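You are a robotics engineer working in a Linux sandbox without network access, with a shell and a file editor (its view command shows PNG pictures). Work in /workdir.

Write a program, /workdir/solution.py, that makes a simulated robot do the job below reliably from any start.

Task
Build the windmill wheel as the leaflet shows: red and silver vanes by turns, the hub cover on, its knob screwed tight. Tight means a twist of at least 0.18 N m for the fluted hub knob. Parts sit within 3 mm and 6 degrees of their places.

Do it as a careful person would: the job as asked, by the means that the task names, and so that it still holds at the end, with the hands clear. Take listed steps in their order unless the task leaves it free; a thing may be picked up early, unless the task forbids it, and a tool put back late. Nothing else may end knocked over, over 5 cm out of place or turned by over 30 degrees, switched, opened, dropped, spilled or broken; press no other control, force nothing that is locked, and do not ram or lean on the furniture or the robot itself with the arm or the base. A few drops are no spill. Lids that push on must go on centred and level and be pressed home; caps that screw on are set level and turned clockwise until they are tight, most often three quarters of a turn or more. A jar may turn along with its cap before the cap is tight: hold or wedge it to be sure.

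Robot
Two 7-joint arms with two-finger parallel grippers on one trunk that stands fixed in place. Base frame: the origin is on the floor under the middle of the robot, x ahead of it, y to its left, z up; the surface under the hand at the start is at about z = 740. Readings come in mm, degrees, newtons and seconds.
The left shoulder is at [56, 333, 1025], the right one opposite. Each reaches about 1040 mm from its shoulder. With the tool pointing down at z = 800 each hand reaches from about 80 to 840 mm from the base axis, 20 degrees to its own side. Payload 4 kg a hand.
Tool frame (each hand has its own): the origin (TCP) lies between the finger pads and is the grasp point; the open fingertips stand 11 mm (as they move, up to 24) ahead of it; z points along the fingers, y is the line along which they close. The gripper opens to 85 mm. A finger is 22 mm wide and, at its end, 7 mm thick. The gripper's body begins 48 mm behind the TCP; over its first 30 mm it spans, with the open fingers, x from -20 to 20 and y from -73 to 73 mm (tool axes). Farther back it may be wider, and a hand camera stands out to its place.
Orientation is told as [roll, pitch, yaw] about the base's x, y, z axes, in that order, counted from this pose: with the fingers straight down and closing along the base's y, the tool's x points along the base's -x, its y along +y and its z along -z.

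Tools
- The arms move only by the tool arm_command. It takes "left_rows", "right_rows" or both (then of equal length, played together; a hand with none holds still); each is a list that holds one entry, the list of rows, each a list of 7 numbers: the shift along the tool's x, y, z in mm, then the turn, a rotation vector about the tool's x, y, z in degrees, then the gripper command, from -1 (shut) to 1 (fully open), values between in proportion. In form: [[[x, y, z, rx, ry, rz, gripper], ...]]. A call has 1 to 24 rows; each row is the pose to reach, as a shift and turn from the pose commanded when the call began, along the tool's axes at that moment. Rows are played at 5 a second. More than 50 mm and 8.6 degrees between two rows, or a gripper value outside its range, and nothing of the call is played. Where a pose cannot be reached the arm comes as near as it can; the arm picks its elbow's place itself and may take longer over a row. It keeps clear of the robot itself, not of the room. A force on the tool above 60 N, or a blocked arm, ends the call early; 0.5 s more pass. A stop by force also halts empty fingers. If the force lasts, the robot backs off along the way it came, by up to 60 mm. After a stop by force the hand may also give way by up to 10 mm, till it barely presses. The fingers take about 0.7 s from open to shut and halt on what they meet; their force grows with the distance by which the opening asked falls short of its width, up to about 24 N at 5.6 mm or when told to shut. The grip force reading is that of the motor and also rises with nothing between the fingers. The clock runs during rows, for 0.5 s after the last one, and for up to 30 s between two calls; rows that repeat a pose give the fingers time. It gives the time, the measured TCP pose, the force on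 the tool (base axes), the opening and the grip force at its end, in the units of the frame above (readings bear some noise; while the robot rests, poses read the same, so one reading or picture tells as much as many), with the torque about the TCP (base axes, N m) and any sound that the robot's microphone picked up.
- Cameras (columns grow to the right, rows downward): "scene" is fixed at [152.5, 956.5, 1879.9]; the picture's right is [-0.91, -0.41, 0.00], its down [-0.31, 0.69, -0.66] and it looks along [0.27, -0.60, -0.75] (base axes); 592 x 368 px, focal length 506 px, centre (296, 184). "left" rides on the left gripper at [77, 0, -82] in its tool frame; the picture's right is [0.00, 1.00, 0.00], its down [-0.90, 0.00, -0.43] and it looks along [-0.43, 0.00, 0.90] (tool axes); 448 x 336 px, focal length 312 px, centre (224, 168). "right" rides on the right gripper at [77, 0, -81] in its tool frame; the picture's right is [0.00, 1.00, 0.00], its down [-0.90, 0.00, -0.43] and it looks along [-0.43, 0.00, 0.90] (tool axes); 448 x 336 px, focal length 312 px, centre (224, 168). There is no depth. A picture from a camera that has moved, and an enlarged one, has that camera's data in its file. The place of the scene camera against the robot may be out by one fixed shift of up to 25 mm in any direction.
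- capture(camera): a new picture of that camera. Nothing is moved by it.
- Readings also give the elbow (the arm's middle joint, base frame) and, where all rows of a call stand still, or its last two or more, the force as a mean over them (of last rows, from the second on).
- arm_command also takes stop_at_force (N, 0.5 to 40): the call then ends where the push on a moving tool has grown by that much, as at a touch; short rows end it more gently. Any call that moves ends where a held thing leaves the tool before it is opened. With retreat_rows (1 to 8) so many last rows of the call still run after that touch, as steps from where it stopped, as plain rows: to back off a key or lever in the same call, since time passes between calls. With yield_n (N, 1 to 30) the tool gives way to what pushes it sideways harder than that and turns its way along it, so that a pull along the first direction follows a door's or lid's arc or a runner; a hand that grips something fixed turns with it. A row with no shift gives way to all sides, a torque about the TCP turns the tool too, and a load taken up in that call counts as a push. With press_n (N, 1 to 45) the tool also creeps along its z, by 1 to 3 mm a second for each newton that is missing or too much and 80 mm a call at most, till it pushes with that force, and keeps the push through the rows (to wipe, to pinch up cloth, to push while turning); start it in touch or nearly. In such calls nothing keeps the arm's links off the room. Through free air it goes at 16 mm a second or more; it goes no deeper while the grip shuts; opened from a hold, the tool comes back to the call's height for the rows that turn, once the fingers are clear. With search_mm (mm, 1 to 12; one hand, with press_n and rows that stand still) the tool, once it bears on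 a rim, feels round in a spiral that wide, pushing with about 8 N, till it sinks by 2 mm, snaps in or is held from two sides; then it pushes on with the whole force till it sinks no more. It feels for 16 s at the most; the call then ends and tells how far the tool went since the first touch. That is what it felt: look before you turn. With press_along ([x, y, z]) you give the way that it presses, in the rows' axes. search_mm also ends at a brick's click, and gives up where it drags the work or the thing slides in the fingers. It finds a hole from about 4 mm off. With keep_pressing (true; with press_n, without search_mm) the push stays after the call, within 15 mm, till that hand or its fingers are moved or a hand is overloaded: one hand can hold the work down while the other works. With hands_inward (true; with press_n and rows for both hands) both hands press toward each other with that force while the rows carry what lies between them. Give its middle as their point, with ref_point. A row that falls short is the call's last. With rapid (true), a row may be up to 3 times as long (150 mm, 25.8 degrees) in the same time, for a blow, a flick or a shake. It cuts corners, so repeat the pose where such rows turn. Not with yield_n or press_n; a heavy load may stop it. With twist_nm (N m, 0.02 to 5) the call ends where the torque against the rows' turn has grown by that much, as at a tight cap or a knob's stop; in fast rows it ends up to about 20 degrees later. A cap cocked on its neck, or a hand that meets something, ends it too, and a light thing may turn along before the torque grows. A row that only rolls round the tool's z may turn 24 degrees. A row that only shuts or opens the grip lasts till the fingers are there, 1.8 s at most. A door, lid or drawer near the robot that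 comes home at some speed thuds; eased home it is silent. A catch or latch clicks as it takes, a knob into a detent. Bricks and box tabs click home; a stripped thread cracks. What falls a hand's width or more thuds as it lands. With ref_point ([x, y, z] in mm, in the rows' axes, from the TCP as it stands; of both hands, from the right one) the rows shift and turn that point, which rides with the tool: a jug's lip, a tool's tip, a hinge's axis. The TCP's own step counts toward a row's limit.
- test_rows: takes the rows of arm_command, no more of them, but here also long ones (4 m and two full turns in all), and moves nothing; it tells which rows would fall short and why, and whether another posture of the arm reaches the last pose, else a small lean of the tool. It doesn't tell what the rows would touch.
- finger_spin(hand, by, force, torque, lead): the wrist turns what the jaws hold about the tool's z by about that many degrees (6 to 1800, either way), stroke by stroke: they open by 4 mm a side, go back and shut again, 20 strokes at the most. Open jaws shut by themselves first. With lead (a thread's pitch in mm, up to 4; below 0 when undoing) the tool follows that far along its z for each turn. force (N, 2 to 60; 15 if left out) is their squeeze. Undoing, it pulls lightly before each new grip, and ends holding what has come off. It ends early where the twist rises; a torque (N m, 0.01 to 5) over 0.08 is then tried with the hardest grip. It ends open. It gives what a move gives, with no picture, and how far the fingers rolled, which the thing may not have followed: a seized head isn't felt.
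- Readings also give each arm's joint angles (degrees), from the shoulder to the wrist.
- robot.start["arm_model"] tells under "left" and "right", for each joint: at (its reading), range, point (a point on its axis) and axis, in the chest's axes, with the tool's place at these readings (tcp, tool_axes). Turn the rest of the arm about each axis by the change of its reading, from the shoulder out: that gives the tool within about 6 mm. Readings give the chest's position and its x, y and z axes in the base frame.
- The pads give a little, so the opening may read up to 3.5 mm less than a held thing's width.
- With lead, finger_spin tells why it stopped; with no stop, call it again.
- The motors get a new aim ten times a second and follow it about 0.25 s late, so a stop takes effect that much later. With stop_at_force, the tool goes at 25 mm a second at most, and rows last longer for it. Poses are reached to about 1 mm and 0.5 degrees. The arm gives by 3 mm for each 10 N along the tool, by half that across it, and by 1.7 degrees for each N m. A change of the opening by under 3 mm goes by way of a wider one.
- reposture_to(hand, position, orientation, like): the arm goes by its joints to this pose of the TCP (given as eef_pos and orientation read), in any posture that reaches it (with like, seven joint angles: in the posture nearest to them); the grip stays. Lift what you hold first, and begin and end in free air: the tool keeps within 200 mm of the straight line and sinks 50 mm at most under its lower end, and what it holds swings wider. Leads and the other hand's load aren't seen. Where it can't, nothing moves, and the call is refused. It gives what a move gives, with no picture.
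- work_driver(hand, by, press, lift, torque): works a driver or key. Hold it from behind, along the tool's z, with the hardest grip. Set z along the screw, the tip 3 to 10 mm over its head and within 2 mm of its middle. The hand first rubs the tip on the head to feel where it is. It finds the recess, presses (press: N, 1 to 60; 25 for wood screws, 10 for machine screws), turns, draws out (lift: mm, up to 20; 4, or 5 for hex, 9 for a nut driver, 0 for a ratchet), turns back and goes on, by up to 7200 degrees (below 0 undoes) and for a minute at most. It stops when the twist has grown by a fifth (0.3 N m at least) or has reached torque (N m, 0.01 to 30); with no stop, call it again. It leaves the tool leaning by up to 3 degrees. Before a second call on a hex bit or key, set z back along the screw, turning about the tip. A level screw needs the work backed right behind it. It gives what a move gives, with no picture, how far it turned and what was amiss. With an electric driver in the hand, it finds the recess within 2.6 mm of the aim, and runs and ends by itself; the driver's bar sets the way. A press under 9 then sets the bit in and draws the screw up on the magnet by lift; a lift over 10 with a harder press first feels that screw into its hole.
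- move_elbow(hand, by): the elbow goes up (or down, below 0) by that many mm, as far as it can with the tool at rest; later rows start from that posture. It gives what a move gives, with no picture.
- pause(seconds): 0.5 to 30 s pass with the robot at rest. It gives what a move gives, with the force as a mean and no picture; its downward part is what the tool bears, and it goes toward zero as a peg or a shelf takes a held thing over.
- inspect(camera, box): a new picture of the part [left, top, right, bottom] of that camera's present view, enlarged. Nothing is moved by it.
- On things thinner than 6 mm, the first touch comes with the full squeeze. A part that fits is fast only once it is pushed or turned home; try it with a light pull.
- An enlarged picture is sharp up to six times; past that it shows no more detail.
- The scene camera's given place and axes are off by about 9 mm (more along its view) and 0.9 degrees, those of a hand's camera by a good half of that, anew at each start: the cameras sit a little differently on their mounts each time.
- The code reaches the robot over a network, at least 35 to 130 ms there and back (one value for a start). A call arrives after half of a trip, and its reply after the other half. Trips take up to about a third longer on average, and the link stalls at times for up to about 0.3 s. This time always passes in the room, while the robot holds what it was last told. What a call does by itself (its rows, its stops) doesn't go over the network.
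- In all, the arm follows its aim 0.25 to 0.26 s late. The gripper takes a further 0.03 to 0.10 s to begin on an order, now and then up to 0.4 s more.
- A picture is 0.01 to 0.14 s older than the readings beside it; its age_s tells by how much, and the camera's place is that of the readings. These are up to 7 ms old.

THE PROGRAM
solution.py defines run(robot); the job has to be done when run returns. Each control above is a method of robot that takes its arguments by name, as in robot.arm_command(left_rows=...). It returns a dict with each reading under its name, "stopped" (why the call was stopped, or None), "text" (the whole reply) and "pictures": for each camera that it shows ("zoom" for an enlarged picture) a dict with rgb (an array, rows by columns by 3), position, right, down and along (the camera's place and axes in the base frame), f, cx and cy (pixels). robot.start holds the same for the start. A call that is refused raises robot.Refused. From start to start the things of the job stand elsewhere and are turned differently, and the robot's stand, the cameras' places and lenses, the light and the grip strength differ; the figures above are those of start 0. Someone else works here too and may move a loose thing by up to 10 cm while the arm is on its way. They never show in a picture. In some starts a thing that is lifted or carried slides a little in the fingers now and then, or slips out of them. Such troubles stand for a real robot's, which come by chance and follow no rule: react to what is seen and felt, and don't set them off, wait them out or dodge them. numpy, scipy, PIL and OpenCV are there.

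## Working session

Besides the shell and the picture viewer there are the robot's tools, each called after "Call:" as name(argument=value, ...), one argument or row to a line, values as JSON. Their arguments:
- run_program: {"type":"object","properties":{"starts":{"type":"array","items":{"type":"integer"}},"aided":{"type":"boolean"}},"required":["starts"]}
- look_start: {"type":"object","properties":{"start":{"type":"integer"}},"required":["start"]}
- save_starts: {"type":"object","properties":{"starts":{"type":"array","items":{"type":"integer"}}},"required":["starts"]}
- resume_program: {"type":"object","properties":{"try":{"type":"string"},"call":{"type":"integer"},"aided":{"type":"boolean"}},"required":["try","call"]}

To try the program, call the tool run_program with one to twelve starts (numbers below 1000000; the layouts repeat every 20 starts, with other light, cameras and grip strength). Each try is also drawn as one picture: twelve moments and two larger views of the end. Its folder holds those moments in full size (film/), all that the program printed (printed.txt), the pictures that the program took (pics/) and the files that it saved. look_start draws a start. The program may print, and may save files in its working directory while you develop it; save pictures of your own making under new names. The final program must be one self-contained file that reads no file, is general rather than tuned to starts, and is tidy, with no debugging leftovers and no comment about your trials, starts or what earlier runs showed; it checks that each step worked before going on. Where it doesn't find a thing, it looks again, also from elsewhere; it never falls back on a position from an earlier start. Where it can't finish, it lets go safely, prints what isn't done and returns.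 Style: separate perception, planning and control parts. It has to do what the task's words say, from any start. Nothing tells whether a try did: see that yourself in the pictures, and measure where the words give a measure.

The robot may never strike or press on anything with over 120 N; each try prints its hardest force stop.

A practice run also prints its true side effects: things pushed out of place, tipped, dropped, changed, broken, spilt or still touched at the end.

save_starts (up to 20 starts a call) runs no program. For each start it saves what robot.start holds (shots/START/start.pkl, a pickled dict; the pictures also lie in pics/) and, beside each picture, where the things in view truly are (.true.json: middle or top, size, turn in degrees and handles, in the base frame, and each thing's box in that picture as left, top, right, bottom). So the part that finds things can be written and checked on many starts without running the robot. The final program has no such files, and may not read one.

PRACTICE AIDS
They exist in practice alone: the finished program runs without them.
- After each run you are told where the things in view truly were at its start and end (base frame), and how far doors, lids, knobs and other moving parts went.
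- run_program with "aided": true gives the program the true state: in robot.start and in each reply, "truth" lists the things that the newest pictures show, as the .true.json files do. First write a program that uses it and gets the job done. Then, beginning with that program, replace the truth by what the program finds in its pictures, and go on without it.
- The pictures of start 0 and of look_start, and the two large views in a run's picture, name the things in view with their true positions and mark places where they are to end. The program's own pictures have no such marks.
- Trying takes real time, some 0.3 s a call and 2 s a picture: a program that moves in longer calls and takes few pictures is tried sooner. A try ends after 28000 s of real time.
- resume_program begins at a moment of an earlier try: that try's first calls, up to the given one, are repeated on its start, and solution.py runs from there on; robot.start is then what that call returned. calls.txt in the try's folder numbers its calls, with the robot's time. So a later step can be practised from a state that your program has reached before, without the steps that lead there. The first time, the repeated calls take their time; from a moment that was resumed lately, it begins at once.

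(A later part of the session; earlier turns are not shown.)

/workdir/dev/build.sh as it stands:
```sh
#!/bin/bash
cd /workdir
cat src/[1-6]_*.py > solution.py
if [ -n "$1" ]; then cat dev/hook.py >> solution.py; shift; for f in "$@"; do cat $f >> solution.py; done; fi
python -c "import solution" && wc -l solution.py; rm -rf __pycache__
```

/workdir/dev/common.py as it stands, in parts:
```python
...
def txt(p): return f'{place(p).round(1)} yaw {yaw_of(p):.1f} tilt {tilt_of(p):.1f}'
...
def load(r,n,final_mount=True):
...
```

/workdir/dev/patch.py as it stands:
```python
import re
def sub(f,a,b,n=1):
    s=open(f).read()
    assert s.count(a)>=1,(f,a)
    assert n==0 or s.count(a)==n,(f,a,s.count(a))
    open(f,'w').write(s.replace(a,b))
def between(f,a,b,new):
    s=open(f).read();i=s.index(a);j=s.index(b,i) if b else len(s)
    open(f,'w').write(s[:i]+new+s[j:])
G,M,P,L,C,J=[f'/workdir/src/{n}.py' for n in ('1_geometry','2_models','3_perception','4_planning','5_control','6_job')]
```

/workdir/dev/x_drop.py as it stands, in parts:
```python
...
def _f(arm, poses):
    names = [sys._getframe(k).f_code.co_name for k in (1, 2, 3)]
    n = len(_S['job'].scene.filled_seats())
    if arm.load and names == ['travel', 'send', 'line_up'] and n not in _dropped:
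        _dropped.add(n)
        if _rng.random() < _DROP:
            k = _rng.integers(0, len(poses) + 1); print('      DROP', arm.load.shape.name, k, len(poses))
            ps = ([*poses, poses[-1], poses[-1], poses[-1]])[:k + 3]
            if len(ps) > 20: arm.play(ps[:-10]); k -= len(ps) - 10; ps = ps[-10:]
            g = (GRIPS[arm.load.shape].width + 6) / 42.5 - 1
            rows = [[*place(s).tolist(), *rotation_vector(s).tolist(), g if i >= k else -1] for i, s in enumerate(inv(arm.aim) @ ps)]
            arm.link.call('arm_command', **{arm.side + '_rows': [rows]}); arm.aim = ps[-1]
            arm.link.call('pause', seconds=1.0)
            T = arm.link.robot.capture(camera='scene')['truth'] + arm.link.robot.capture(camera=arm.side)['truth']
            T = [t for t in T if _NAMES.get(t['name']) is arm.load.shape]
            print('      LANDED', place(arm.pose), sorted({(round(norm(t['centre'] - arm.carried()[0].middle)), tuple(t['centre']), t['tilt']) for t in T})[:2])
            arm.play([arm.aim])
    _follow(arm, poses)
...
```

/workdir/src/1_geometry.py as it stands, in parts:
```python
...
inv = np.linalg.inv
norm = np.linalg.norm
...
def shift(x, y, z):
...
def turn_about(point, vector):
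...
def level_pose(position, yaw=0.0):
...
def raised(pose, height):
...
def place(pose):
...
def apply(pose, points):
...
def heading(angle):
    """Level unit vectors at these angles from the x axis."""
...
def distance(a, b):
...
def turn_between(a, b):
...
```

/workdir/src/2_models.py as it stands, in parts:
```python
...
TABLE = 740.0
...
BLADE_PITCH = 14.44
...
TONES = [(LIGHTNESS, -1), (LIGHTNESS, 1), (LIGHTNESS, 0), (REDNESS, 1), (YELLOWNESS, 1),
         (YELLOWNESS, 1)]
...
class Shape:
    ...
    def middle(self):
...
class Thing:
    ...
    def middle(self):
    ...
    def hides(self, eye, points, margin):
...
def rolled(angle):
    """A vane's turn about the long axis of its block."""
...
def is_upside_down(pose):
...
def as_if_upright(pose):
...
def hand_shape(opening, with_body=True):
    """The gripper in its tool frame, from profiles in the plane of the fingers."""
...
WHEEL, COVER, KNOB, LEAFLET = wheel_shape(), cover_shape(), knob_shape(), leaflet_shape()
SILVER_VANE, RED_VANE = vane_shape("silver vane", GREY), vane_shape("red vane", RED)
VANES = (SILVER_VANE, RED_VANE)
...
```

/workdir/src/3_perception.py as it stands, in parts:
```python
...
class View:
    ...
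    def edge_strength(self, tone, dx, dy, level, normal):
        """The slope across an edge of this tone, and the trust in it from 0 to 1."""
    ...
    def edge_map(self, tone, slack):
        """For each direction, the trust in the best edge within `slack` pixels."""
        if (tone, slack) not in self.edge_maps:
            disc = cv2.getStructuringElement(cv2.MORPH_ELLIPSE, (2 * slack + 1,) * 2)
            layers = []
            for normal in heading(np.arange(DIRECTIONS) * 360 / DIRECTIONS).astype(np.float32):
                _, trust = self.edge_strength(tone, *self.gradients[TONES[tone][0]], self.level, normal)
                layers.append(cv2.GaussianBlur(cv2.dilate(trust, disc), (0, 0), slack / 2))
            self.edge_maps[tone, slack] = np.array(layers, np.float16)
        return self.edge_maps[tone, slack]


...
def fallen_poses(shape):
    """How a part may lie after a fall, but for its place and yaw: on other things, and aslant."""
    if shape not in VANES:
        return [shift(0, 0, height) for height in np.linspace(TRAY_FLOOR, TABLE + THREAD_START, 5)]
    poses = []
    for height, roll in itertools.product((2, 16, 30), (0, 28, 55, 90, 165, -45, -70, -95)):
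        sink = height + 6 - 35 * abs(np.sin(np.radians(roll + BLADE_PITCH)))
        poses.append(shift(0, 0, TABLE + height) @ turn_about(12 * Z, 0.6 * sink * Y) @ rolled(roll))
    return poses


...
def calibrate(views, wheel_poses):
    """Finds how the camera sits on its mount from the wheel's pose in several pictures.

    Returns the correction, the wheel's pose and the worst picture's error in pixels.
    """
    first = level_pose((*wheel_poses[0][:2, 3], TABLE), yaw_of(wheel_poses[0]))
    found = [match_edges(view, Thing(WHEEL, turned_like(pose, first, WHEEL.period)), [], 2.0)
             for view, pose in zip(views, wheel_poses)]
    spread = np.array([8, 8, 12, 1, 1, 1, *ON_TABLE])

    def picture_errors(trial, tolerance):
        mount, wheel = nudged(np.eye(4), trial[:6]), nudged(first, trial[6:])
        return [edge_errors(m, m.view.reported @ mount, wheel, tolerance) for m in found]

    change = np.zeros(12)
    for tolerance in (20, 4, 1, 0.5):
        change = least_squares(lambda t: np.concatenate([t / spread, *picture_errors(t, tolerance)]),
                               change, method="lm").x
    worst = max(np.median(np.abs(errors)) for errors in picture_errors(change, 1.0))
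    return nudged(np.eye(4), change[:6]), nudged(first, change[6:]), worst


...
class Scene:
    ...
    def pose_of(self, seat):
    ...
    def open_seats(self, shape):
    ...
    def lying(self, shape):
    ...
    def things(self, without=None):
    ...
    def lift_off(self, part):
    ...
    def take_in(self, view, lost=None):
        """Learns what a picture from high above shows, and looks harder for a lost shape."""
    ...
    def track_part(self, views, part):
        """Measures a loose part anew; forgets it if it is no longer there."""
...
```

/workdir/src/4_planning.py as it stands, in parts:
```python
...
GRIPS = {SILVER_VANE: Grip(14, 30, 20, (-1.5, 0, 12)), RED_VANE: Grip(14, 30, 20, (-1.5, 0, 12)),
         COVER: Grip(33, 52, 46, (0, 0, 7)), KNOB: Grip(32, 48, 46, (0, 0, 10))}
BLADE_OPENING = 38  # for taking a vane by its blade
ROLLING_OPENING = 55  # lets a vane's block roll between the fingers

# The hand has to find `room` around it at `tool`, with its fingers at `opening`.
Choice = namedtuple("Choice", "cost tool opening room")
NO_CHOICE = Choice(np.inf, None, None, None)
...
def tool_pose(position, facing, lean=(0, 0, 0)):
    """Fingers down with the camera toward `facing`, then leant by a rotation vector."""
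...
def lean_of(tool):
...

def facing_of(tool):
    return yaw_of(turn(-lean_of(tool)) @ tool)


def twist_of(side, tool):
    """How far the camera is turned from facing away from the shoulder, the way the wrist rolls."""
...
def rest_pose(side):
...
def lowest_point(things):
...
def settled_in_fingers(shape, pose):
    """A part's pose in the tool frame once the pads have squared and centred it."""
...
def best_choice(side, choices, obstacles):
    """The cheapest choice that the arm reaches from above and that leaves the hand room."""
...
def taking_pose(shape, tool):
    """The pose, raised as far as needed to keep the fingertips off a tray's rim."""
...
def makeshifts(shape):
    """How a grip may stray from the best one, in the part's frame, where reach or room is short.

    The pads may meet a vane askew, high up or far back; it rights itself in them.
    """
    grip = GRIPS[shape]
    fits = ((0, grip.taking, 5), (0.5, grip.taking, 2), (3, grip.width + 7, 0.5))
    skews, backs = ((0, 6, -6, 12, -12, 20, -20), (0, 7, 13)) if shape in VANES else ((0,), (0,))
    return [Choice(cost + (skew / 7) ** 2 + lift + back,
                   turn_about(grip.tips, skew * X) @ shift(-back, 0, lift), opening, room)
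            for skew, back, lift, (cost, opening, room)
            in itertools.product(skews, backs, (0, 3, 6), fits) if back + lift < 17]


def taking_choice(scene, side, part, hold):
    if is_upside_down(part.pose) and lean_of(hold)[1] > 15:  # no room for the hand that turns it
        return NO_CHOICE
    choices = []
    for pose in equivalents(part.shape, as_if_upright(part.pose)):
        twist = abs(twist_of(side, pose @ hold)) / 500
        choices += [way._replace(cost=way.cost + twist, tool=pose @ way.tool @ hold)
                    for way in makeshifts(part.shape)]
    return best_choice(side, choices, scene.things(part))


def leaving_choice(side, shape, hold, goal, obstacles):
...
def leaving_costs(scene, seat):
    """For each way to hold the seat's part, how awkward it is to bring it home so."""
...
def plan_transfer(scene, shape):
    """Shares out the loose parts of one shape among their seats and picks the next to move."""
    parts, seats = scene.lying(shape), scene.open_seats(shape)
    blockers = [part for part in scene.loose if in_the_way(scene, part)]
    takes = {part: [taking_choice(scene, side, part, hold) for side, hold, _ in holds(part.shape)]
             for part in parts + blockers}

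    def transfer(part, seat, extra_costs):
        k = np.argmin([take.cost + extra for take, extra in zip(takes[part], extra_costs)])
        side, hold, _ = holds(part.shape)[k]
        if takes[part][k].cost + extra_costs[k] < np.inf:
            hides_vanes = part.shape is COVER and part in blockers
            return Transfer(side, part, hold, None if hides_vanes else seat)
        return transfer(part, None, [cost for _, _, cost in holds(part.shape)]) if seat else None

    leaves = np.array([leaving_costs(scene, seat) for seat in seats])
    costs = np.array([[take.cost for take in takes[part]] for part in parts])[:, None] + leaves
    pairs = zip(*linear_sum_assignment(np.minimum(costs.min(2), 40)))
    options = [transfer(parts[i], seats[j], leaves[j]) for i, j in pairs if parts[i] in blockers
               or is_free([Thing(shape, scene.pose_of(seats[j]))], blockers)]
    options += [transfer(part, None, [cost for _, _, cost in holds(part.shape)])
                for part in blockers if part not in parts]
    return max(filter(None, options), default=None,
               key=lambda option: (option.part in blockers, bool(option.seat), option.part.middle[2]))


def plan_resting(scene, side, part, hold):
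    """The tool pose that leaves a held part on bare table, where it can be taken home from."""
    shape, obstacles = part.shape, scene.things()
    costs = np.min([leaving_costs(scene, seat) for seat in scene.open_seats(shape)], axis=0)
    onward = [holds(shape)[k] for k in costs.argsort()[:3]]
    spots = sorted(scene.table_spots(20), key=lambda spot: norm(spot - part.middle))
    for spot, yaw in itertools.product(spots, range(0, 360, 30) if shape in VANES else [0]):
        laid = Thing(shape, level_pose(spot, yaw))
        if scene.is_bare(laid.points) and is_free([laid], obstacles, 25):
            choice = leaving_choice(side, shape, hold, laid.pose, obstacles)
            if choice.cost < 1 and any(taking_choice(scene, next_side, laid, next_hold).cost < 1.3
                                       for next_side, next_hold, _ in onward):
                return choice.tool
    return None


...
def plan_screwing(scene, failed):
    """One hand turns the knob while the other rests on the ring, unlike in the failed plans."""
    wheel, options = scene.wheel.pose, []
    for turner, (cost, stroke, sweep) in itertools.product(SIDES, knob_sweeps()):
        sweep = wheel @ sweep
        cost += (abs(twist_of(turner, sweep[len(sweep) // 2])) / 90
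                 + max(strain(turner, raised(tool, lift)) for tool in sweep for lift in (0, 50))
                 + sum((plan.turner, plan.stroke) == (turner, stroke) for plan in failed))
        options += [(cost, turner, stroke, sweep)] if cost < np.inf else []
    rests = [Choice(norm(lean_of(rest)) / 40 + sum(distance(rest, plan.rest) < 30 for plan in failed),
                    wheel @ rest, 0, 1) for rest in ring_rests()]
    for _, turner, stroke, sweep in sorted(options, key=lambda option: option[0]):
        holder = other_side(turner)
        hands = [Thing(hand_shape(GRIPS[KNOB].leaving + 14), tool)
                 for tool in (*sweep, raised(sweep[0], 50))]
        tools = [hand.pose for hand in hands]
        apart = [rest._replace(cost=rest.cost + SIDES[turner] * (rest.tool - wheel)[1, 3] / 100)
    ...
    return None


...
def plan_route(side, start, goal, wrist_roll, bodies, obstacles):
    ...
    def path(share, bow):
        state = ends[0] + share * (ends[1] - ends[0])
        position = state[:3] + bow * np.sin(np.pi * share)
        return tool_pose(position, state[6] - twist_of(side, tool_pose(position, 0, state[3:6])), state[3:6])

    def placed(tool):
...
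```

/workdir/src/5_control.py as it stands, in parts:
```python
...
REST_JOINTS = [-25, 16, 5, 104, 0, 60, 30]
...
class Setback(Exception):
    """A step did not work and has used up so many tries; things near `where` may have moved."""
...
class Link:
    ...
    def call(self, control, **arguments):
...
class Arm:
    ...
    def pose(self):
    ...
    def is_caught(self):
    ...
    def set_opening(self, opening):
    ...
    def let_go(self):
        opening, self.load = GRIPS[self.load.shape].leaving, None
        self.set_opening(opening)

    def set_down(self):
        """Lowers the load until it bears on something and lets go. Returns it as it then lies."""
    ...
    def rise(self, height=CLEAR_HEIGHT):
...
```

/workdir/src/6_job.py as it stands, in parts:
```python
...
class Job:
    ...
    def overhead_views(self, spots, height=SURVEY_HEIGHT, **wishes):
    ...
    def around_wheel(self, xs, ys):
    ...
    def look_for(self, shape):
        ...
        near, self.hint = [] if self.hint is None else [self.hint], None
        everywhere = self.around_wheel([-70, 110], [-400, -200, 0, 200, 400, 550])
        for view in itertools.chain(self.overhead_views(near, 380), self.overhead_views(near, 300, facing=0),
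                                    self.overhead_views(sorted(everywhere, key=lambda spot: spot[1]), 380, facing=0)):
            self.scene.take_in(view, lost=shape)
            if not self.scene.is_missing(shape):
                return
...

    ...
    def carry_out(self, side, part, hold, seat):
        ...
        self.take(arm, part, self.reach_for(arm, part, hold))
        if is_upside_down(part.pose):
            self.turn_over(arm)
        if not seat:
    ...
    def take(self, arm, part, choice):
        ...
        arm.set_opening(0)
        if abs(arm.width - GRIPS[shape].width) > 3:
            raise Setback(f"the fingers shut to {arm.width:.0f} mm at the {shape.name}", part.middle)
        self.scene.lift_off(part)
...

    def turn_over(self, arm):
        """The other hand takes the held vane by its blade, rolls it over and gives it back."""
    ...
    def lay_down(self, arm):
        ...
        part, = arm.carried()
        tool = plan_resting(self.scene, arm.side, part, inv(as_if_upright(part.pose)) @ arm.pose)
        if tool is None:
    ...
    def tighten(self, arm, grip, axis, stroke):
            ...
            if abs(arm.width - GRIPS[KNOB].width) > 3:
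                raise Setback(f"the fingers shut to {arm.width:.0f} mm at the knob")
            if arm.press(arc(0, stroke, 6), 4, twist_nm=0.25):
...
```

View /workdir/v/a.png

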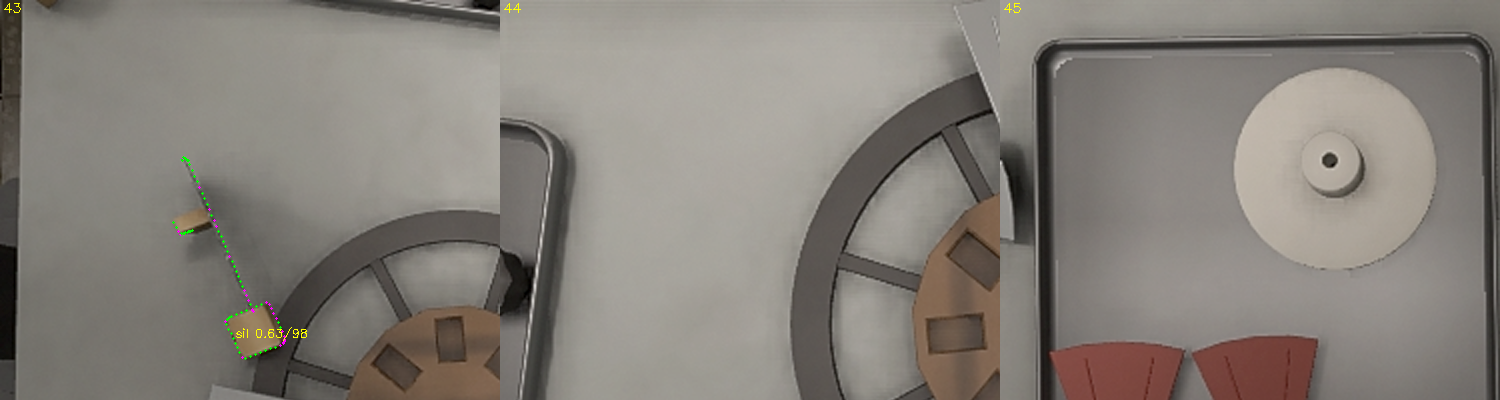

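```bash
cd /workdir && cat > /tmp/p3.py <<'EOF'
exec(open('/workdir/dev/patch.py').read())
between(L,'    The pads may meet a vane askew','def taking_choice','''    The pads may meet a vane askew, high up or far back; it rights itself in them.
    As a last resort they take it crosswise.
    """
    grip = GRIPS[shape]
    fits = ((0, grip.taking, 5), (0.5, grip.taking, 2), (3, grip.width + 7, 0.5))
    skews, backs = ((0, 6, -6, 12, -12, 20, -20), (0, 7, 13)) if shape in VANES else ((0,), (0,))
    ways = [*itertools.product(skews, backs, (0, 3, 6), fits)]
    if shape in VANES:
        ways += itertools.product((45, -45, 75, -75), (0, 7), (0, 3), [(0, CROSSWISE_OPENING, 1)])
    return [Choice(cost + min((skew / 7) ** 2, 20) + lift + back,
                   turn_about(grip.tips, skew * X) @ shift(-back, 0, lift), opening, room)
            for skew, back, lift, (cost, opening, room) in ways if back + lift < 17]


''')
sub(L,'BLADE_OPENING = 38  # for taking a vane by its blade\n','BLADE_OPENING = 38  # for taking a vane by its blade\nCROSSWISE_OPENING = 36  # for taking a vane that lies on its side\n')
sub(L,'''def plan_resting(scene, side, part, hold):
    """The tool pose that leaves a held part on bare table, where it can be taken home from."""
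    shape, obstacles = part.shape, scene.things()
''','''def resting_hold(load):
    """The tool in the frame in which its load will lie; a vane held crosswise is left to topple."""
    options = (inv(load.pose @ rolled(angle)) for angle in (0, 180, 30, -30, 55, -55, 130, -130))
    return min(options, key=lambda hold: (hold[2, 2] > 0, abs(hold[2, 1]) > 0.6))


def plan_resting(scene, side, part, hold):
    """The tool pose that leaves a held part on bare table, where it can be taken home from."""
    shape, obstacles = part.shape, scene.things()
''')
sub(J,'inv(as_if_upright(part.pose)) @ arm.pose)','resting_hold(arm.load))')
between(J,'''        if abs(arm.width - GRIPS[shape].width) > 3:
            raise Setback(f"the fingers shut to''','    def turn_over','''        excess, held = arm.width - GRIPS[shape].width, inv(arm.pose) @ part.pose
        if not -3 < excess < (15 if shape in VANES else 3):
            raise Setback(f"the fingers shut to {arm.width:.0f} mm at the {shape.name}", part.middle)
        self.scene.lift_off(part)
        arm.load = Thing(shape, held if excess > 3 else settled_in_fingers(shape, held))
        arm.rise()
        if arm.is_caught():
            arm.set_down()
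            raise Setback(f"the {shape.name} is caught on something", part.middle, tries=4)
        if excess > 3:
            raise Setback(f"the {shape.name} is held crosswise and first has to lie flat")

''')
sub(J,'        if is_upside_down(part.pose):\n            self.turn_over(arm)','        if is_upside_down(arm.pose @ arm.load.pose):\n            self.turn_over(arm)')
sub(C,'''        opening, self.load = GRIPS[self.load.shape].leaving, None
        self.set_opening(opening)
''','''        grip, self.load = GRIPS[self.load.shape], None
        self.set_opening(ROLLING_OPENING if self.width > grip.width + 3 else grip.leaving)
''')
EOF
python /tmp/p3.py && cat > /tmp/t5.py <<'EOF'
exec(open('/workdir/dev/common.py').read())
rng=np.random.default_rng(1)
v,sc=load('23.43',44);sc.take_in(v,SILVER_VANE);part=sc.lying(SILVER_VANE)[0];p0=part.pose
for k in range(16):
    if k:
        roll=rng.choice([90,-95,55,-70,-45]);sink=8-35*abs(np.sin(np.radians(roll+BLADE_PITCH)))
        part.pose=level_pose((rng.uniform(480,700),rng.uniform(80,110),742),rng.uniform(0,360))@turn_about(12*Z,.6*sink*Y)@rolled(roll)
    t0=time.time();t=plan_transfer(sc,SILVER_VANE)
    if not t: print(txt(part.pose),'NONE');continue
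    ch=taking_choice(sc,t.side,part,t.hold);tool=taking_pose(part.shape,ch.tool);ld=Thing(part.shape,inv(tool)@part.pose)
    low=lowest_point([Thing(hand_shape(ch.opening),tool)])
    o=f"{txt(part.pose)} {t.side} cost {ch.cost:.1f} op {ch.opening} lean {lean_of(tool)[:2].round()} skew {np.degrees(np.arccos(abs(ld.pose[1,1]))):.0f} low {low:.0f} block {apply(part.pose,12*Z)[2]:.0f} tips {apply(tool,24*Z)[2]:.0f}"
    if ch.opening>30:
        sc.loose.remove(part);r=plan_resting(sc,t.side,part,resting_hold(ld));sc.loose.append(part)
        o+=' REST '+('none' if r is None else f'lean {lean_of(r)[:2].round()} '+txt(r@ld.pose)+f' lowgap {lowest_point([Thing(hand_shape(55),r)])-lowest_point([Thing(ld.shape,r@ld.pose)]):.0f}')
    print(o,f'{time.time()-t0:.0f}s')
EOF
python /tmp/t5.py
```

```text
[535.3 -48.9 763.4] yaw 111.9 tilt 100.2 right cost 20.1 op 36 lean [12. -0.] skew 75 low 758 block 761 tips 761 REST lean [13. 22.] [532.   24.6 759.7] yaw 60.0 tilt 130.0 lowgap 11 1s
[693.9  93.1 747.3] yaw -18.5 tilt 56.3 right cost 0.8 op 30 lean [47. -4.] skew 6 low 744 block 754 tips 761 0s
[558.1  95.8 747.3] yaw -62.0 tilt 56.3 left cost 0.0 op 30 lean [ 35. -39.] skew 0 low 742 block 754 tips 760 1s
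[589.   80.8 755. ] yaw -88.7 tilt 94.8 left cost 20.0 op 36 lean [ -5. -10.] skew 75 low 756 block 754 tips 759 REST lean [ 16. -21.] [584.6  68.  759.7] yaw 150.0 tilt 130.0 lowgap 26 1s
[608.4  90.5 747.3] yaw -76.2 tilt 56.3 left cost 0.0 op 30 lean [ 32. -41.] skew 0 low 743 block 754 tips 761 1s
[572.9  74.2 754. ] yaw 145.1 tilt 90.0 left cost 6.3 op 21 lean [-70.  23.] skew 12 low 729 block 754 tips 759 1s
[512.8  88.1 755. ] yaw -89.9 tilt 94.8 right cost 20.6 op 36 lean [-16. -10.] skew 75 low 753 block 754 tips 758 REST lean [-22. -13.] [524.6  52.  759.7] yaw 30.0 tilt 130.0 lowgap 26 1s
[589.6 121.1 754. ] yaw -13.8 tilt 90.0 right cost 20.2 op 36 lean [ 11. -18.] skew 75 low 751 block 754 tips 758 REST lean [20. -0.] [620.   90.2 745.1] yaw 180.0 tilt 55.0 lowgap 27 1s
[651.3  98.  755. ] yaw 99.7 tilt 94.8 left cost 20.8 op 36 lean [ 4. 11.] skew 75 low 756 block 754 tips 759 REST lean [ 25. -10.] [620.  129.2 759.7] yaw 180.0 tilt 130.0 lowgap 26 0s
[701.6  87.7 750. ] yaw 41.7 tilt 70.5 right cost 1.9 op 30 lean [-35. -57.] skew 6 low 732 block 754 tips 759 0s
[625.   94.2 754. ] yaw -139.3 tilt 90.0 right cost 9.0 op 30 lean [-37. -55.] skew 20 low 735 block 754 tips 759 0s
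[490.7 107.  750. ] yaw 165.4 tilt 70.5 left cost 0.3 op 30 lean [ 64. -24.] skew 0 low 732 block 754 tips 759 0s
[487.5  93.4 745.6] yaw -53.1 tilt 45.3 left cost 0.1 op 30 lean [-21.  39.] skew 0 low 744 block 754 tips 760 1s
[536.8 117.1 755. ] yaw -176.6 tilt 94.8 left cost 20.8 op 36 lean [-39.   0.] skew 45 low 744 block 754 tips 759 REST lean [ 5. 10.] [500.   90.8 759.7] yaw 0.0 tilt 130.0 lowgap 38 1s
[585.6 109.9 747.3] yaw 53.3 tilt 56.3 right cost 3.0 op 30 lean [45. 21.] skew 12 low 742 block 754 tips 759 0s
[621.8 108.8 747.3] yaw 69.0 tilt 56.3 right cost 6.9 op 21 lean [55. 24.] skew 12 low 746 block 754 tips 762 0s
```

```bash
cd /workdir && cat > /tmp/p4.py <<'EOF'
exec(open('/workdir/dev/patch.py').read())
sub(L,'(45, -45, 75, -75), (0, 7), (0, 3),','(45, -45, 80, -80), (0, 7), (-4, 0),')
sub(L,'''    return best_choice(side, choices, scene.things(part))
''','''    choices = [choice for choice in choices if not is_canted(choice.tool)]
    return best_choice(side, choices, scene.things(part))
''')
sub(L,'abs(hold[2, 1]) > 0.6))','is_canted(hold)))')
sub(L,'def facing_of(tool):','''def is_canted(tool):
    """Whether the hand leans so far to its side that the lower finger would meet the table."""
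    return abs(tool[2, 1]) > 0.6


def facing_of(tool):''')
EOF
python /tmp/p4.py && python /tmp/t5.py | cut -c1-130
```

```text
[535.3 -48.9 763.4] yaw 111.9 tilt 100.2 right cost 16.1 op 36 lean [10.  5.] skew 80 low 756 block 761 tips 757 REST lean [15. 26
[693.9  93.1 747.3] yaw -18.5 tilt 56.3 right cost 8.2 op 30 lean [ 32. -13.] skew 20 low 747 block 754 tips 760 0s
[558.1  95.8 747.3] yaw -62.0 tilt 56.3 left cost 8.2 op 30 lean [ 14. -32.] skew 20 low 747 block 754 tips 760 0s
[589.   80.8 755. ] yaw -88.7 tilt 94.8 left cost 16.0 op 36 lean [-6. -5.] skew 80 low 754 block 754 tips 756 REST lean [ 20. -24
[608.4  90.5 747.3] yaw -76.2 tilt 56.3 left cost 8.2 op 30 lean [ 16. -30.] skew 20 low 749 block 754 tips 761 0s
[572.9  74.2 754. ] yaw 145.1 tilt 90.0 left cost 17.0 op 36 lean [-5. 10.] skew 80 low 752 block 754 tips 756 REST lean [-25.  10
[512.8  88.1 755. ] yaw -89.9 tilt 94.8 left cost 16.0 op 36 lean [-6. -5.] skew 80 low 754 block 754 tips 756 REST lean [-31.  -6
[589.6 121.1 754. ] yaw -13.8 tilt 90.0 right cost 16.0 op 36 lean [  6. -17.] skew 80 low 749 block 754 tips 754 REST lean [ 22. 
[651.3  98.  755. ] yaw 99.7 tilt 94.8 left cost 16.3 op 36 lean [5. 6.] skew 80 low 754 block 754 tips 756 REST lean [ 30. -10.] 
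[701.6  87.7 750. ] yaw 41.7 tilt 70.5 right cost 16.2 op 36 lean [-11. -26.] skew 45 low 744 block 754 tips 755 REST lean [15. -0
[625.   94.2 754. ] yaw -139.3 tilt 90.0 left cost 16.5 op 36 lean [-11.  -2.] skew 80 low 752 block 754 tips 756 REST lean [ 16. 
[490.7 107.  750. ] yaw 165.4 tilt 70.5 left cost 16.5 op 36 lean [24. -5.] skew 45 low 747 block 754 tips 756 REST lean [15. 10.]
[487.5  93.4 745.6] yaw -53.1 tilt 45.3 left cost 3.0 op 30 lean [-15.  29.] skew 12 low 748 block 754 tips 760 0s
[536.8 117.1 755. ] yaw -176.6 tilt 94.8 right cost 16.9 op 36 lean [-5.  6.] skew 80 low 754 block 754 tips 756 REST lean [24. 20
[585.6 109.9 747.3] yaw 53.3 tilt 56.3 right cost 8.4 op 30 lean [32. 21.] skew 20 low 744 block 754 tips 758 0s
[621.8 108.8 747.3] yaw 69.0 tilt 56.3 right cost 8.9 op 30 lean [45. 20.] skew 20 low 745 block 754 tips 761 0s
```

```bash
cd /workdir && dev/build.sh && awk 'length > 100 {print FILENAME":"FNR": "length}' src/*.py | tr '\n' ' '; echo; python - <<'EOF'
import ast,re
s=open('/workdir/solution.py').read();t=ast.parse(s)
names=set()
for n in ast.walk(t):
    if isinstance(n,(ast.FunctionDef,ast.ClassDef)): names.add(n.name)
    if isinstance(n,ast.Name) and isinstance(n.ctx,ast.Store): names.add(n.id)
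    if isinstance(n,ast.alias): names.add(n.asname or n.name)
    if isinstance(n,ast.arg): names.add(n.arg)
print([n for n in names if len(re.findall(r'\b'+n+r'\b',s))<2])
EOF
awk 'length > 100 {print}' src/*.py
```

```text
1952 solution.py
src/2_models.py:216: 103 src/2_models.py:220: 107 src/3_perception.py:130: 102 src/3_perception.py:139: 104 src/3_perception.py:305: 101 src/3_perception.py:350: 101 src/3_perception.py:376: 101 src/4_planning.py:152: 102 src/4_planning.py:253: 103 src/4_planning.py:259: 108 src/4_planning.py:287: 102 src/4_planning.py:366: 101 src/4_planning.py:383: 102 src/4_planning.py:401: 108 src/4_planning.py:419: 109 src/5_control.py:141: 101 src/6_job.py:140: 109 src/6_job.py:141: 118 src/6_job.py:187: 107 src/6_job.py:216: 101 src/6_job.py:267: 110 
['run']
        return ~np.any([thing.hides(5000 * Z, points, 1) for thing in things if thing is not owner], 0)
    spots = [(apply(thing.pose, point), tone) for thing in things for point, tone in thing.shape.spots[::3]
            slopes[rows], trust[rows] = self.edge_strength(tone, *sampled, normals[rows].T[..., None])
                _, trust = self.edge_strength(tone, *self.gradients[TONES[tone][0]], self.level, normal)
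        poses.append(shift(0, 0, TABLE + height) @ turn_about(12 * Z, 0.6 * sink * Y) @ rolled(roll))
        change = least_squares(lambda t: np.concatenate([t / spread, *picture_errors(t, tolerance)]),
        self.table = np.zeros(len(TABLE_CELLS.data), bool)  # the cells between things that lay there
        leant = (turn_about(centre, lean * heading(ahead - 90)) @ upright for lean in range(0, 36, 3))
    return np.array([cost + leaving_choice(side, seat.shape, hold, scene.pose_of(seat), obstacles).cost
    blades = [Thing(seat.shape, scene.pose_of(seat)) for shape in VANES for seat in scene.open_seats(shape)]
               key=lambda option: (option.part in blockers, bool(option.seat), option.part.middle[2]))
    """Ways to turn the knob: how awkward each is, its stroke, and its poses in the wheel's frame."""
    rests = [Choice(norm(lean_of(rest)) / 40 + sum(distance(rest, plan.rest) < 30 for plan in failed),
    rate = max(max(distance(a, b) / step, turn_between(a, b) / turn_step) for a, b in zip(marks, marks[1:]))
        return tool_pose(position, state[6] - twist_of(side, tool_pose(position, 0, state[3:6])), state[3:6])
            self.link.call("reposture_to", hand=self.side, orientation=[0, 0, 180], like=REST_JOINTS,
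        for view in itertools.chain(self.overhead_views(near, 380), self.overhead_views(near, 300, facing=0),
                                    self.overhead_views(sorted(everywhere, key=lambda spot: spot[1]), 380, facing=0)):
        if views and self.scene.track_part(views, part) and (transfer := plan_transfer(self.scene, shape)):
            raise Setback(f"the fingers shut to {arm.width:.0f} mm at the {shape.name}", part.middle)
            choice = leaving_choice(arm.side, seat.shape, inv(load.pose), scene.pose_of(seat), scene.things())
```

```bash
cd /workdir && cat > /tmp/p5.py <<'EOF'
exec(open('/workdir/dev/patch.py').read())
sub(M,'''        return ~np.any([thing.hides(5000 * Z, points, 1) for thing in things if thing is not owner], 0)
''','''        hidden = [thing.hides(5000 * Z, points, 1) for thing in things if thing is not owner]
        return ~np.any(hidden, axis=0)
''')
sub(M,'''    spots = [(apply(thing.pose, point), tone) for thing in things for point, tone in thing.shape.spots[::3]
''','''    spots = [(apply(thing.pose, point), tone)
             for thing in things for point, tone in thing.shape.spots[::3]
''')
sub(P,'''            slopes[rows], trust[rows] = self.edge_strength(tone, *sampled, normals[rows].T[..., None])
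''','''            across = normals[rows].T[..., None]
            slopes[rows], trust[rows] = self.edge_strength(tone, *sampled, across)
''')
sub(P,'''            layers = []
''','''            gradient, layers = self.gradients[TONES[tone][0]], []
''')
sub(P,'self.edge_strength(tone, *self.gradients[TONES[tone][0]], self.level, normal)','self.edge_strength(tone, *gradient, self.level, normal)')
sub(P,'''        sink = height + 6 - 35 * abs(np.sin(np.radians(roll + BLADE_PITCH)))
        poses.append(shift(0, 0, TABLE + height) @ turn_about(12 * Z, 0.6 * sink * Y) @ rolled(roll))
''','''        slope = 0.6 * (height + 6 - 35 * abs(np.sin(np.radians(roll + BLADE_PITCH))))
        poses.append(shift(0, 0, TABLE + height) @ turn_about(12 * Z, slope * Y) @ rolled(roll))
''')
sub(P,'''    change = np.zeros(12)
    for tolerance in (20, 4, 1, 0.5):
        change = least_squares(lambda t: np.concatenate([t / spread, *picture_errors(t, tolerance)]),
                               change, method="lm").x
''','''    def all_errors(trial, tolerance):
        return np.concatenate([trial / spread, *picture_errors(trial, tolerance)])

    change = np.zeros(12)
    for tolerance in (20, 4, 1, 0.5):
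        change = least_squares(all_errors, change, method="lm", args=(tolerance,)).x
''')
sub(P,'  # the cells between things that lay there','  # between things that lay on it')
sub(L,'''        leant = (turn_about(centre, lean * heading(ahead - 90)) @ upright for lean in range(0, 36, 3))
''','''        leant = (turn_about(centre, lean * heading(ahead - 90)) @ upright
                 for lean in range(0, 36, 3))
''')
sub(L,'''    return np.array([cost + leaving_choice(side, seat.shape, hold, scene.pose_of(seat), obstacles).cost
''','''    goal = scene.pose_of(seat)
    return np.array([cost + leaving_choice(side, seat.shape, hold, goal, obstacles).cost
''')
sub(L,'''    blades = [Thing(seat.shape, scene.pose_of(seat)) for shape in VANES for seat in scene.open_seats(shape)]
''','''    blades = [Thing(shape, scene.pose_of(seat))
              for shape in VANES for seat in scene.open_seats(shape)]
''')
sub(L,'''    return max(filter(None, options), default=None,
               key=lambda option: (option.part in blockers, bool(option.seat), option.part.middle[2]))
''','''    return max(filter(None, options), key=urgency, default=None)
''')
sub(L,'''    leaves = np.array([leaving_costs(scene, seat) for seat in seats])
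''','''    def urgency(option):
        return option.part in blockers, bool(option.seat), option.part.middle[2]

    leaves = np.array([leaving_costs(scene, seat) for seat in seats])
''')
sub(L,"Ways to turn the knob: how awkward each is, its stroke, and its poses in the wheel's frame.","Ways to turn the knob: how awkward each is, its stroke, its poses in the wheel's frame.")
sub(L,'''    rests = [Choice(norm(lean_of(rest)) / 40 + sum(distance(rest, plan.rest) < 30 for plan in failed),
''','''    rests = [Choice(norm(lean_of(rest)) / 40 + sum(distance(rest, old.rest) < 30 for old in failed),
''')
sub(L,'sum((plan.turner, plan.stroke) == (turner, stroke) for plan in failed)','sum((old.turner, old.stroke) == (turner, stroke) for old in failed)')
sub(L,'''    rate = max(max(distance(a, b) / step, turn_between(a, b) / turn_step) for a, b in zip(marks, marks[1:]))
''','''    rate = max(max(distance(a, b) / step, turn_between(a, b) / turn_step)
               for a, b in zip(marks, marks[1:]))
''')
sub(L,'''        position = state[:3] + bow * np.sin(np.pi * share)
        return tool_pose(position, state[6] - twist_of(side, tool_pose(position, 0, state[3:6])), state[3:6])
''','''        position, lean, twist = state[:3] + bow * np.sin(np.pi * share), state[3:6], state[6]
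        return tool_pose(position, twist - twist_of(side, tool_pose(position, 0, lean)), lean)
''')
sub(C,'''            self.link.call("reposture_to", hand=self.side, orientation=[0, 0, 180], like=REST_JOINTS,
                           position=place(raised(rest_pose(self.side), 90)).tolist())
''','''            position = place(raised(rest_pose(self.side), 90)).tolist()
            self.link.call("reposture_to", hand=self.side, position=position,
                           orientation=[0, 0, 180], like=REST_JOINTS)
''')
between(J,'        everywhere = self.around_wheel','            self.scene.take_in(view, lost=shape)','''        spots = self.around_wheel([-70, 110], [-400, -200, 0, 200, 400, 550])
        everywhere = sorted(spots, key=lambda spot: spot[1])
        for view in itertools.chain(self.overhead_views(near, 380),
                                    self.overhead_views(near, 300, facing=0),
                                    self.overhead_views(everywhere, 380, facing=0)):
''')
sub(J,'''        if views and self.scene.track_part(views, part) and (transfer := plan_transfer(self.scene, shape)):
            return transfer
''','''        if views and self.scene.track_part(views, part):
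            if transfer := plan_transfer(self.scene, shape):
                return transfer
''')
sub(J,'''            raise Setback(f"the fingers shut to {arm.width:.0f} mm at the {shape.name}", part.middle)
''','''            raise Setback(f"the grip on the {shape.name} is {arm.width:.0f} mm wide", part.middle)
''')
sub(J,'the fingers shut to {arm.width:.0f} mm at the knob','the grip on the knob is {arm.width:.0f} mm wide')
sub(J,'''            choice = leaving_choice(arm.side, seat.shape, inv(load.pose), scene.pose_of(seat), scene.things())
            if choice is NO_CHOICE:
                break
            in_seat = inv(scene.pose_of(seat)) @ choice.tool @ load.pose
''','''            goal = scene.pose_of(seat)
            choice = leaving_choice(arm.side, seat.shape, inv(load.pose), goal, scene.things())
            if choice is NO_CHOICE:
                break
            in_seat = inv(goal) @ choice.tool @ load.pose
''')
EOF
python /tmp/p5.py && awk 'length > 100 {print FILENAME":"FNR": "length}' src/*.py; cat > dev/x_p.py <<'EOF'

_DROP = {SILVER_VANE: 0.2, RED_VANE: 0.2, COVER: 0.4, KNOB: 0.7}
EOF
sed -i 's/_rng.random() < _DROP:/_rng.random() < (_DROP[arm.load.shape] if isinstance(_DROP, dict) else _DROP):/' dev/x_drop.py; mkdir -p bak/s6; cp src/*.py bak/s6/; dev/build.sh dev
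```

```text
2036 solution.py
```

Call:
run_program(
  starts=[204,306,407,508,610,714,816,919,1001,1102,1212,1311],
)

```text
start 204: the program ran to its end; ended at 750 s after 342 calls; force stops 0; side effects: none; picture: runs/027_start204/film.png
truly, at the start (base frame, mm): windmill wheel frame middle [579.0, 61.0, 771.0], turned -16.0 degrees; silver windmill vane middle [529.0, 535.0, 756.0], turned 92.0 degrees; red windmill vane middle [526.0, 332.0, 756.0], turned -6.0 degrees; silver windmill vane middle [535.0, 415.0, 756.0], turned -6.0 degrees; red windmill vane middle [585.0, -157.0, 756.0], turned 3.0 degrees; silver windmill vane middle [691.0, 482.0, 756.0], turned -6.0 degrees; red windmill vane middle [682.0, 399.0, 756.0], turned -6.0 degrees; silver windmill vane middle [536.0, -363.0, 756.0], turned 8.0 degrees; red windmill vane middle [524.0, -280.0, 756.0], turned 8.0 degrees; windmill hub cover middle [687.0, -280.0, 754.0], turned 132.0 degrees; fluted hub knob middle [644.0, 311.0, 756.0], turned -117.0 degrees; windmill parts tray middle [602.0, -269.0, 747.0], turned -82.0 degrees; windmill vane tray middle [613.0, 407.0, 747.0], turned -96.0 degrees
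truly, at the end (base frame, mm): windmill wheel frame middle [569.0, 49.0, 771.0], turned -15.0 degrees; silver windmill vane middle [592.0, 135.0, 760.0], turned 75.0 degrees; red windmill vane middle [647.0, 94.0, 760.0], turned 31.0 degrees; silver windmill vane middle [656.0, 26.0, 760.0], turned -14.0 degrees; red windmill vane middle [615.0, -29.0, 760.0], turned -59.0 degrees; silver windmill vane middle [547.0, -38.0, 760.0], turned -104.0 degrees; red windmill vane middle [492.0, 3.0, 760.0], turned -149.0 degrees; silver windmill vane middle [482.0, 71.0, 760.0], turned 166.0 degrees; red windmill vane middle [524.0, 126.0, 760.0], turned 120.0 degrees; windmill hub cover middle [569.0, 48.0, 782.0], turned 174.0 degrees; fluted hub knob middle [569.0, 49.0, 804.0], turned 179.0 degrees; windmill vane tray middle [613.0, 407.0, 747.0], turned -96.0 degrees; windmill parts tray middle [602.0, -269.0, 747.0], turned -82.0 degrees
8
[342] 750s l travel<park<withdraw n15 [398.1 520.4 958.3] f-0 l0 w85.2 F[-1.3  0.  -0.1] T0.02 sw2 q[-31  16  -2 104   0  59  29]
The windmill wheel is built and its knob is tight.
                                                                                                                                                                                                                                                                                                                                                                                                                                                                                                                                                                                                                                                                                                                                                                                                                                                                                                                                                                                                                                                                                                                                                                                                                                                                                                              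                                                                                                                                                                                                                                                                                                                                                                                                                                                                                                                                                                                                                                                                                                                                                                                                                                                                                                                                                                                                                                                                              
cpu 33 views 63

start 306: the program ran to its end; ended at 746 s after 370 calls; force stops 0; side effects: none; picture: runs/027_start306/film.png
truly, at the start (base frame, mm): windmill wheel frame middle [603.0, 10.0, 771.0], turned -88.0 degrees; silver windmill vane middle [552.0, 464.0, 756.0], turned 2.0 degrees; red windmill vane middle [557.0, 297.0, 756.0], turned 2.0 degrees; silver windmill vane middle [554.0, 381.0, 756.0], turned 2.0 degrees; red windmill vane middle [459.0, -208.0, 756.0], turned 171.0 degrees; silver windmill vane middle [698.0, 469.0, 756.0], turned 2.0 degrees; red windmill vane middle [708.0, 352.0, 756.0], turned -58.0 degrees; silver windmill vane middle [502.0, -413.0, 756.0], turned -4.0 degrees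; red windmill vane middle [509.0, -329.0, 756.0], turned -4.0 degrees; windmill hub cover middle [668.0, -297.0, 754.0], turned -156.0 degrees; fluted hub knob middle [566.0, 190.0, 752.0], turned 75.0 degrees; windmill parts tray middle [587.0, -335.0, 747.0], turned -94.0 degrees; windmill vane tray middle [632.0, 383.0, 747.0], turned -88.0 degrees
truly, at the end (base frame, mm): windmill wheel frame middle [602.0, 9.0, 771.0], turned -93.0 degrees; silver windmill vane middle [597.0, -81.0, 760.0], turned -93.0 degrees; red windmill vane middle [662.0, -57.0, 760.0], turned -48.0 degrees; silver windmill vane middle [692.0, 5.0, 760.0], turned -3.0 degrees; red windmill vane middle [535.0, -51.0, 760.0], turned -138.0 degrees; silver windmill vane middle [606.0, 99.0, 760.0], turned 87.0 degrees; red windmill vane middle [668.0, 70.0, 760.0], turned 42.0 degrees; silver windmill vane middle [512.0, 13.0, 760.0], turned 177.0 degrees; red windmill vane middle [542.0, 76.0, 760.0], turned 132.0 degrees; windmill hub cover middle [602.0, 10.0, 782.0], turned -160.0 degrees; fluted hub knob middle [602.0, 9.0, 804.0], turned 41.0 degrees; windmill parts tray middle [587.0, -335.0, 747.0], turned -94.0 degrees; windmill vane tray middle [632.0, 383.0, 747.0], turned -88.0 degrees
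2
[370] 746s l travel<park<withdraw n15 [398.  521.8 961.5] f0 l0 w85.0 F[ 0.3 -0.5 -0.5] T-0.02 sw2 q[-22  16  10 104  -4  60  33]
The windmill wheel is built and its knob is tight.
                                                                                                                                                                                                                                                                                                                                                                                                                                                                                                                                                                                                                                                                                                                                                                                                                                                                                                                                                                                                                                                                                                                                                                                                                                                                                                                                                                                                                                                                                                                                                                                                                                                                                                                                                                                                                                                                                                                                                                                                                                                                                                                                                                                                                                                                                                         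                                                                                   
cpu 28 views 59

start 407: the program ran to its end; ended at 721 s after 324 calls; force stops 0; side effects: none; picture: runs/027_start407/film.png
truly, at the start (base frame, mm): windmill wheel frame middle [588.0, 35.0, 771.0], turned 101.0 degrees; silver windmill vane middle [530.0, 476.0, 756.0], turned 60.0 degrees; red windmill vane middle [539.0, 244.0, 756.0], turned 6.0 degrees; silver windmill vane middle [517.0, 335.0, 756.0], turned 0.0 degrees; red windmill vane middle [500.0, -182.0, 756.0], turned 0.0 degrees; silver windmill vane middle [664.0, 419.0, 756.0], turned 0.0 degrees; red windmill vane middle [664.0, 335.0, 756.0], turned 0.0 degrees; silver windmill vane middle [558.0, -392.0, 756.0], turned 70.0 degrees; red windmill vane middle [500.0, -266.0, 756.0], turned 0.0 degrees; windmill hub cover middle [664.0, -224.0, 754.0], turned 80.0 degrees; fluted hub knob middle [797.0, 237.0, 752.0], turned 89.0 degrees; windmill vane tray middle [595.0, 335.0, 747.0], turned -90.0 degrees; windmill parts tray middle [578.0, -266.0, 747.0], turned -90.0 degrees
truly, at the end (base frame, mm): windmill wheel frame middle [576.0, 36.0, 771.0], turned 100.0 degrees; silver windmill vane middle [591.0, -53.0, 760.0], turned -80.0 degrees; red windmill vane middle [650.0, -17.0, 760.0], turned -36.0 degrees; silver windmill vane middle [488.0, 21.0, 760.0], turned -170.0 degrees; red windmill vane middle [629.0, 109.0, 760.0], turned 54.0 degrees; silver windmill vane middle [665.0, 50.0, 760.0], turned 9.0 degrees; red windmill vane middle [525.0, -38.0, 760.0], turned -125.0 degrees; silver windmill vane middle [562.0, 124.0, 760.0], turned 100.0 degrees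; red windmill vane middle [503.0, 88.0, 760.0], turned 144.0 degrees; windmill hub cover middle [576.0, 36.0, 782.0], turned 95.0 degrees; fluted hub knob middle [576.0, 36.0, 804.0], turned 23.0 degrees; windmill vane tray middle [595.0, 335.0, 747.0], turned -90.0 degrees; windmill parts tray middle [578.0, -266.0, 747.0], turned -90.0 degrees
8
[324] 721s l travel<park<withdraw n15 [399.  516.6 959.1] f0 l0 w85.2 F[-0.9  0.4  0.1] T-0.03 sw2 q[-31  16  -3 104   1  59  27]
The windmill wheel is built and its knob is tight.
                                                                                                                                                                                                                                                                                                                                                                                                                                                                                                                                                                                                                                                                                                                                                                                                                                                                                                                                                                                                                                                                                                                                                                                                                                                                                                                                                                                                                                                                                                                                                                                                                                                                                                                                                                                                                                                                                                                                            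                                                                                                                                                                                                                                                                                                                                                                                                                                                
cpu 33 views 61

start 508: the program ran to its end; ended at 701 s after 334 calls; force stops 0; side effects: none; picture: runs/027_start508/film.png
truly, at the start (base frame, mm): windmill wheel frame middle [512.0, -32.0, 771.0], turned 1.0 degrees; silver windmill vane middle [475.0, 417.0, 756.0], turned -103.0 degrees; red windmill vane middle [461.0, 177.0, 756.0], turned 118.0 degrees; silver windmill vane middle [477.0, 290.0, 756.0], turned 2.0 degrees; red windmill vane middle [467.0, -254.0, 756.0], turned 170.0 degrees; silver windmill vane middle [609.0, 447.0, 754.0], turned 2.0 degrees; red windmill vane middle [624.0, 294.0, 756.0], turned 2.0 degrees; silver windmill vane middle [393.0, -462.0, 756.0], turned 34.0 degrees; red windmill vane middle [467.0, -345.0, 756.0], turned -6.0 degrees; windmill hub cover middle [599.0, -316.0, 754.0], turned -6.0 degrees; fluted hub knob middle [730.0, 227.0, 752.0], turned 103.0 degrees; windmill vane tray middle [556.0, 292.0, 747.0], turned -88.0 degrees; windmill parts tray middle [544.0, -353.0, 747.0], turned -96.0 degrees; windmill leaflet middle [869.0, -137.0, 873.0], turned -78.0 degrees
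truly, at the end (base frame, mm): windmill wheel frame middle [512.0, -30.0, 771.0], turned -1.0 degrees; silver windmill vane middle [602.0, -32.0, 760.0], turned -2.0 degrees; red windmill vane middle [577.0, 32.0, 760.0], turned 43.0 degrees; silver windmill vane middle [509.0, -119.0, 760.0], turned -92.0 degrees; red windmill vane middle [573.0, -95.0, 760.0], turned -47.0 degrees; silver windmill vane middle [422.0, -28.0, 760.0], turned 179.0 degrees; red windmill vane middle [447.0, -92.0, 760.0], turned -137.0 degrees; silver windmill vane middle [514.0, 60.0, 760.0], turned 89.0 degrees; red windmill vane middle [450.0, 35.0, 760.0], turned 134.0 degrees; windmill hub cover middle [512.0, -30.0, 782.0], turned 4.0 degrees; fluted hub knob middle [512.0, -30.0, 804.0], turned 8.0 degrees; windmill parts tray middle [544.0, -353.0, 747.0], turned -96.0 degrees; windmill vane tray middle [556.0, 292.0, 747.0], turned -88.0 degrees; tin lantern roof middle [673.0, 791.0, 753.0], turned 0.0 degrees
[334] 701s r travel<park<withdraw n14 [ 397.2 -520.7  959.6] f-0 l0 w85.0 F[ 0.4 -0.1 -0.5] T0.0 sw1 q[-25  16   6 105  -2  60  32]
The windmill wheel is built and its knob is tight.
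                                                                                                                                                                                                                                                                                                                                                                                                                                                                                                                                                                                                                                                                                                                                                                                                                                                                                                                                                                                                                                                                                                                                                                                                                                                                                                                                                                                                                                                                                                                                                                                                                                                                                                                                                                                                                                                                                                                                                                                                                                                                                                                                                                                                                                                                                                                                                                                            
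cpu 65 views 66

start 610: the program ran to its end; ended at 659 s after 325 calls; force stops 0; side effects: none; picture: runs/027_start610/film.png
truly, at the start (base frame, mm): windmill wheel frame middle [535.0, -43.0, 771.0], turned -91.0 degrees; silver windmill vane middle [449.0, 365.0, 756.0], turned -61.0 degrees; red windmill vane middle [477.0, 167.0, 756.0], turned 5.0 degrees; silver windmill vane middle [469.0, 251.0, 756.0], turned 5.0 degrees; red windmill vane middle [466.0, -255.0, 756.0], turned -1.0 degrees; silver windmill vane middle [587.0, 396.0, 756.0], turned -72.0 degrees; red windmill vane middle [616.0, 264.0, 756.0], turned 5.0 degrees; silver windmill vane middle [559.0, -453.0, 756.0], turned 70.0 degrees; red windmill vane middle [465.0, -338.0, 756.0], turned -1.0 degrees; windmill hub cover middle [597.0, -307.0, 754.0], turned 0.0 degrees; fluted hub knob middle [665.0, 185.0, 756.0], turned -34.0 degrees; windmill vane tray middle [547.0, 258.0, 747.0], turned -85.0 degrees; windmill leaflet middle [831.0, 73.0, 873.0], turned -89.0 degrees; windmill parts tray middle [543.0, -339.0, 747.0], turned -91.0 degrees
truly, at the end (base frame, mm): windmill wheel frame middle [531.0, -47.0, 771.0], turned -91.0 degrees; silver windmill vane middle [621.0, -49.0, 760.0], turned -1.0 degrees; red windmill vane middle [467.0, -110.0, 760.0], turned -136.0 degrees; silver windmill vane middle [442.0, -46.0, 760.0], turned 179.0 degrees; red windmill vane middle [596.0, 15.0, 760.0], turned 44.0 degrees; silver windmill vane middle [530.0, -137.0, 760.0], turned -90.0 degrees; red windmill vane middle [594.0, -112.0, 760.0], turned -46.0 degrees; silver windmill vane middle [533.0, 43.0, 760.0], turned 89.0 degrees; red windmill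 vane middle [469.0, 17.0, 760.0], turned 134.0 degrees; windmill hub cover middle [532.0, -47.0, 782.0], turned 22.0 degrees; fluted hub knob middle [531.0, -47.0, 804.0], turned -36.0 degrees; windmill parts tray middle [543.0, -339.0, 747.0], turned -91.0 degrees; windmill vane tray middle [547.0, 258.0, 747.0], turned -85.0 degrees
25] 659s r travel<park<withdraw n15 [ 402.6 -519.5  958.9] f-0 l0 w85.1 F[-0.6  0.   0. ] T-0.01 sw3 q[-19  17  14 104  -4  60  34]
The windmill wheel is built and its knob is tight.
                                                                                                                                                                                                                                                                                                                                                                                                                                                                                                                                                                                                                                                                                                                                                                                                                                                                                                                                                                                                                                                                                                                                                                                                                                                                                                                                                                                                                                                                                                                                                                                                                                                                                                                                                                                                                                                                                                                                                       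                                                                                                                                                                                                                                                                                                                                                                                                                                     
cpu 29 views 59

start 714: the program ran to its end; ended at 662 s after 324 calls; force stops 0; side effects: none; picture: runs/027_start714/film.png
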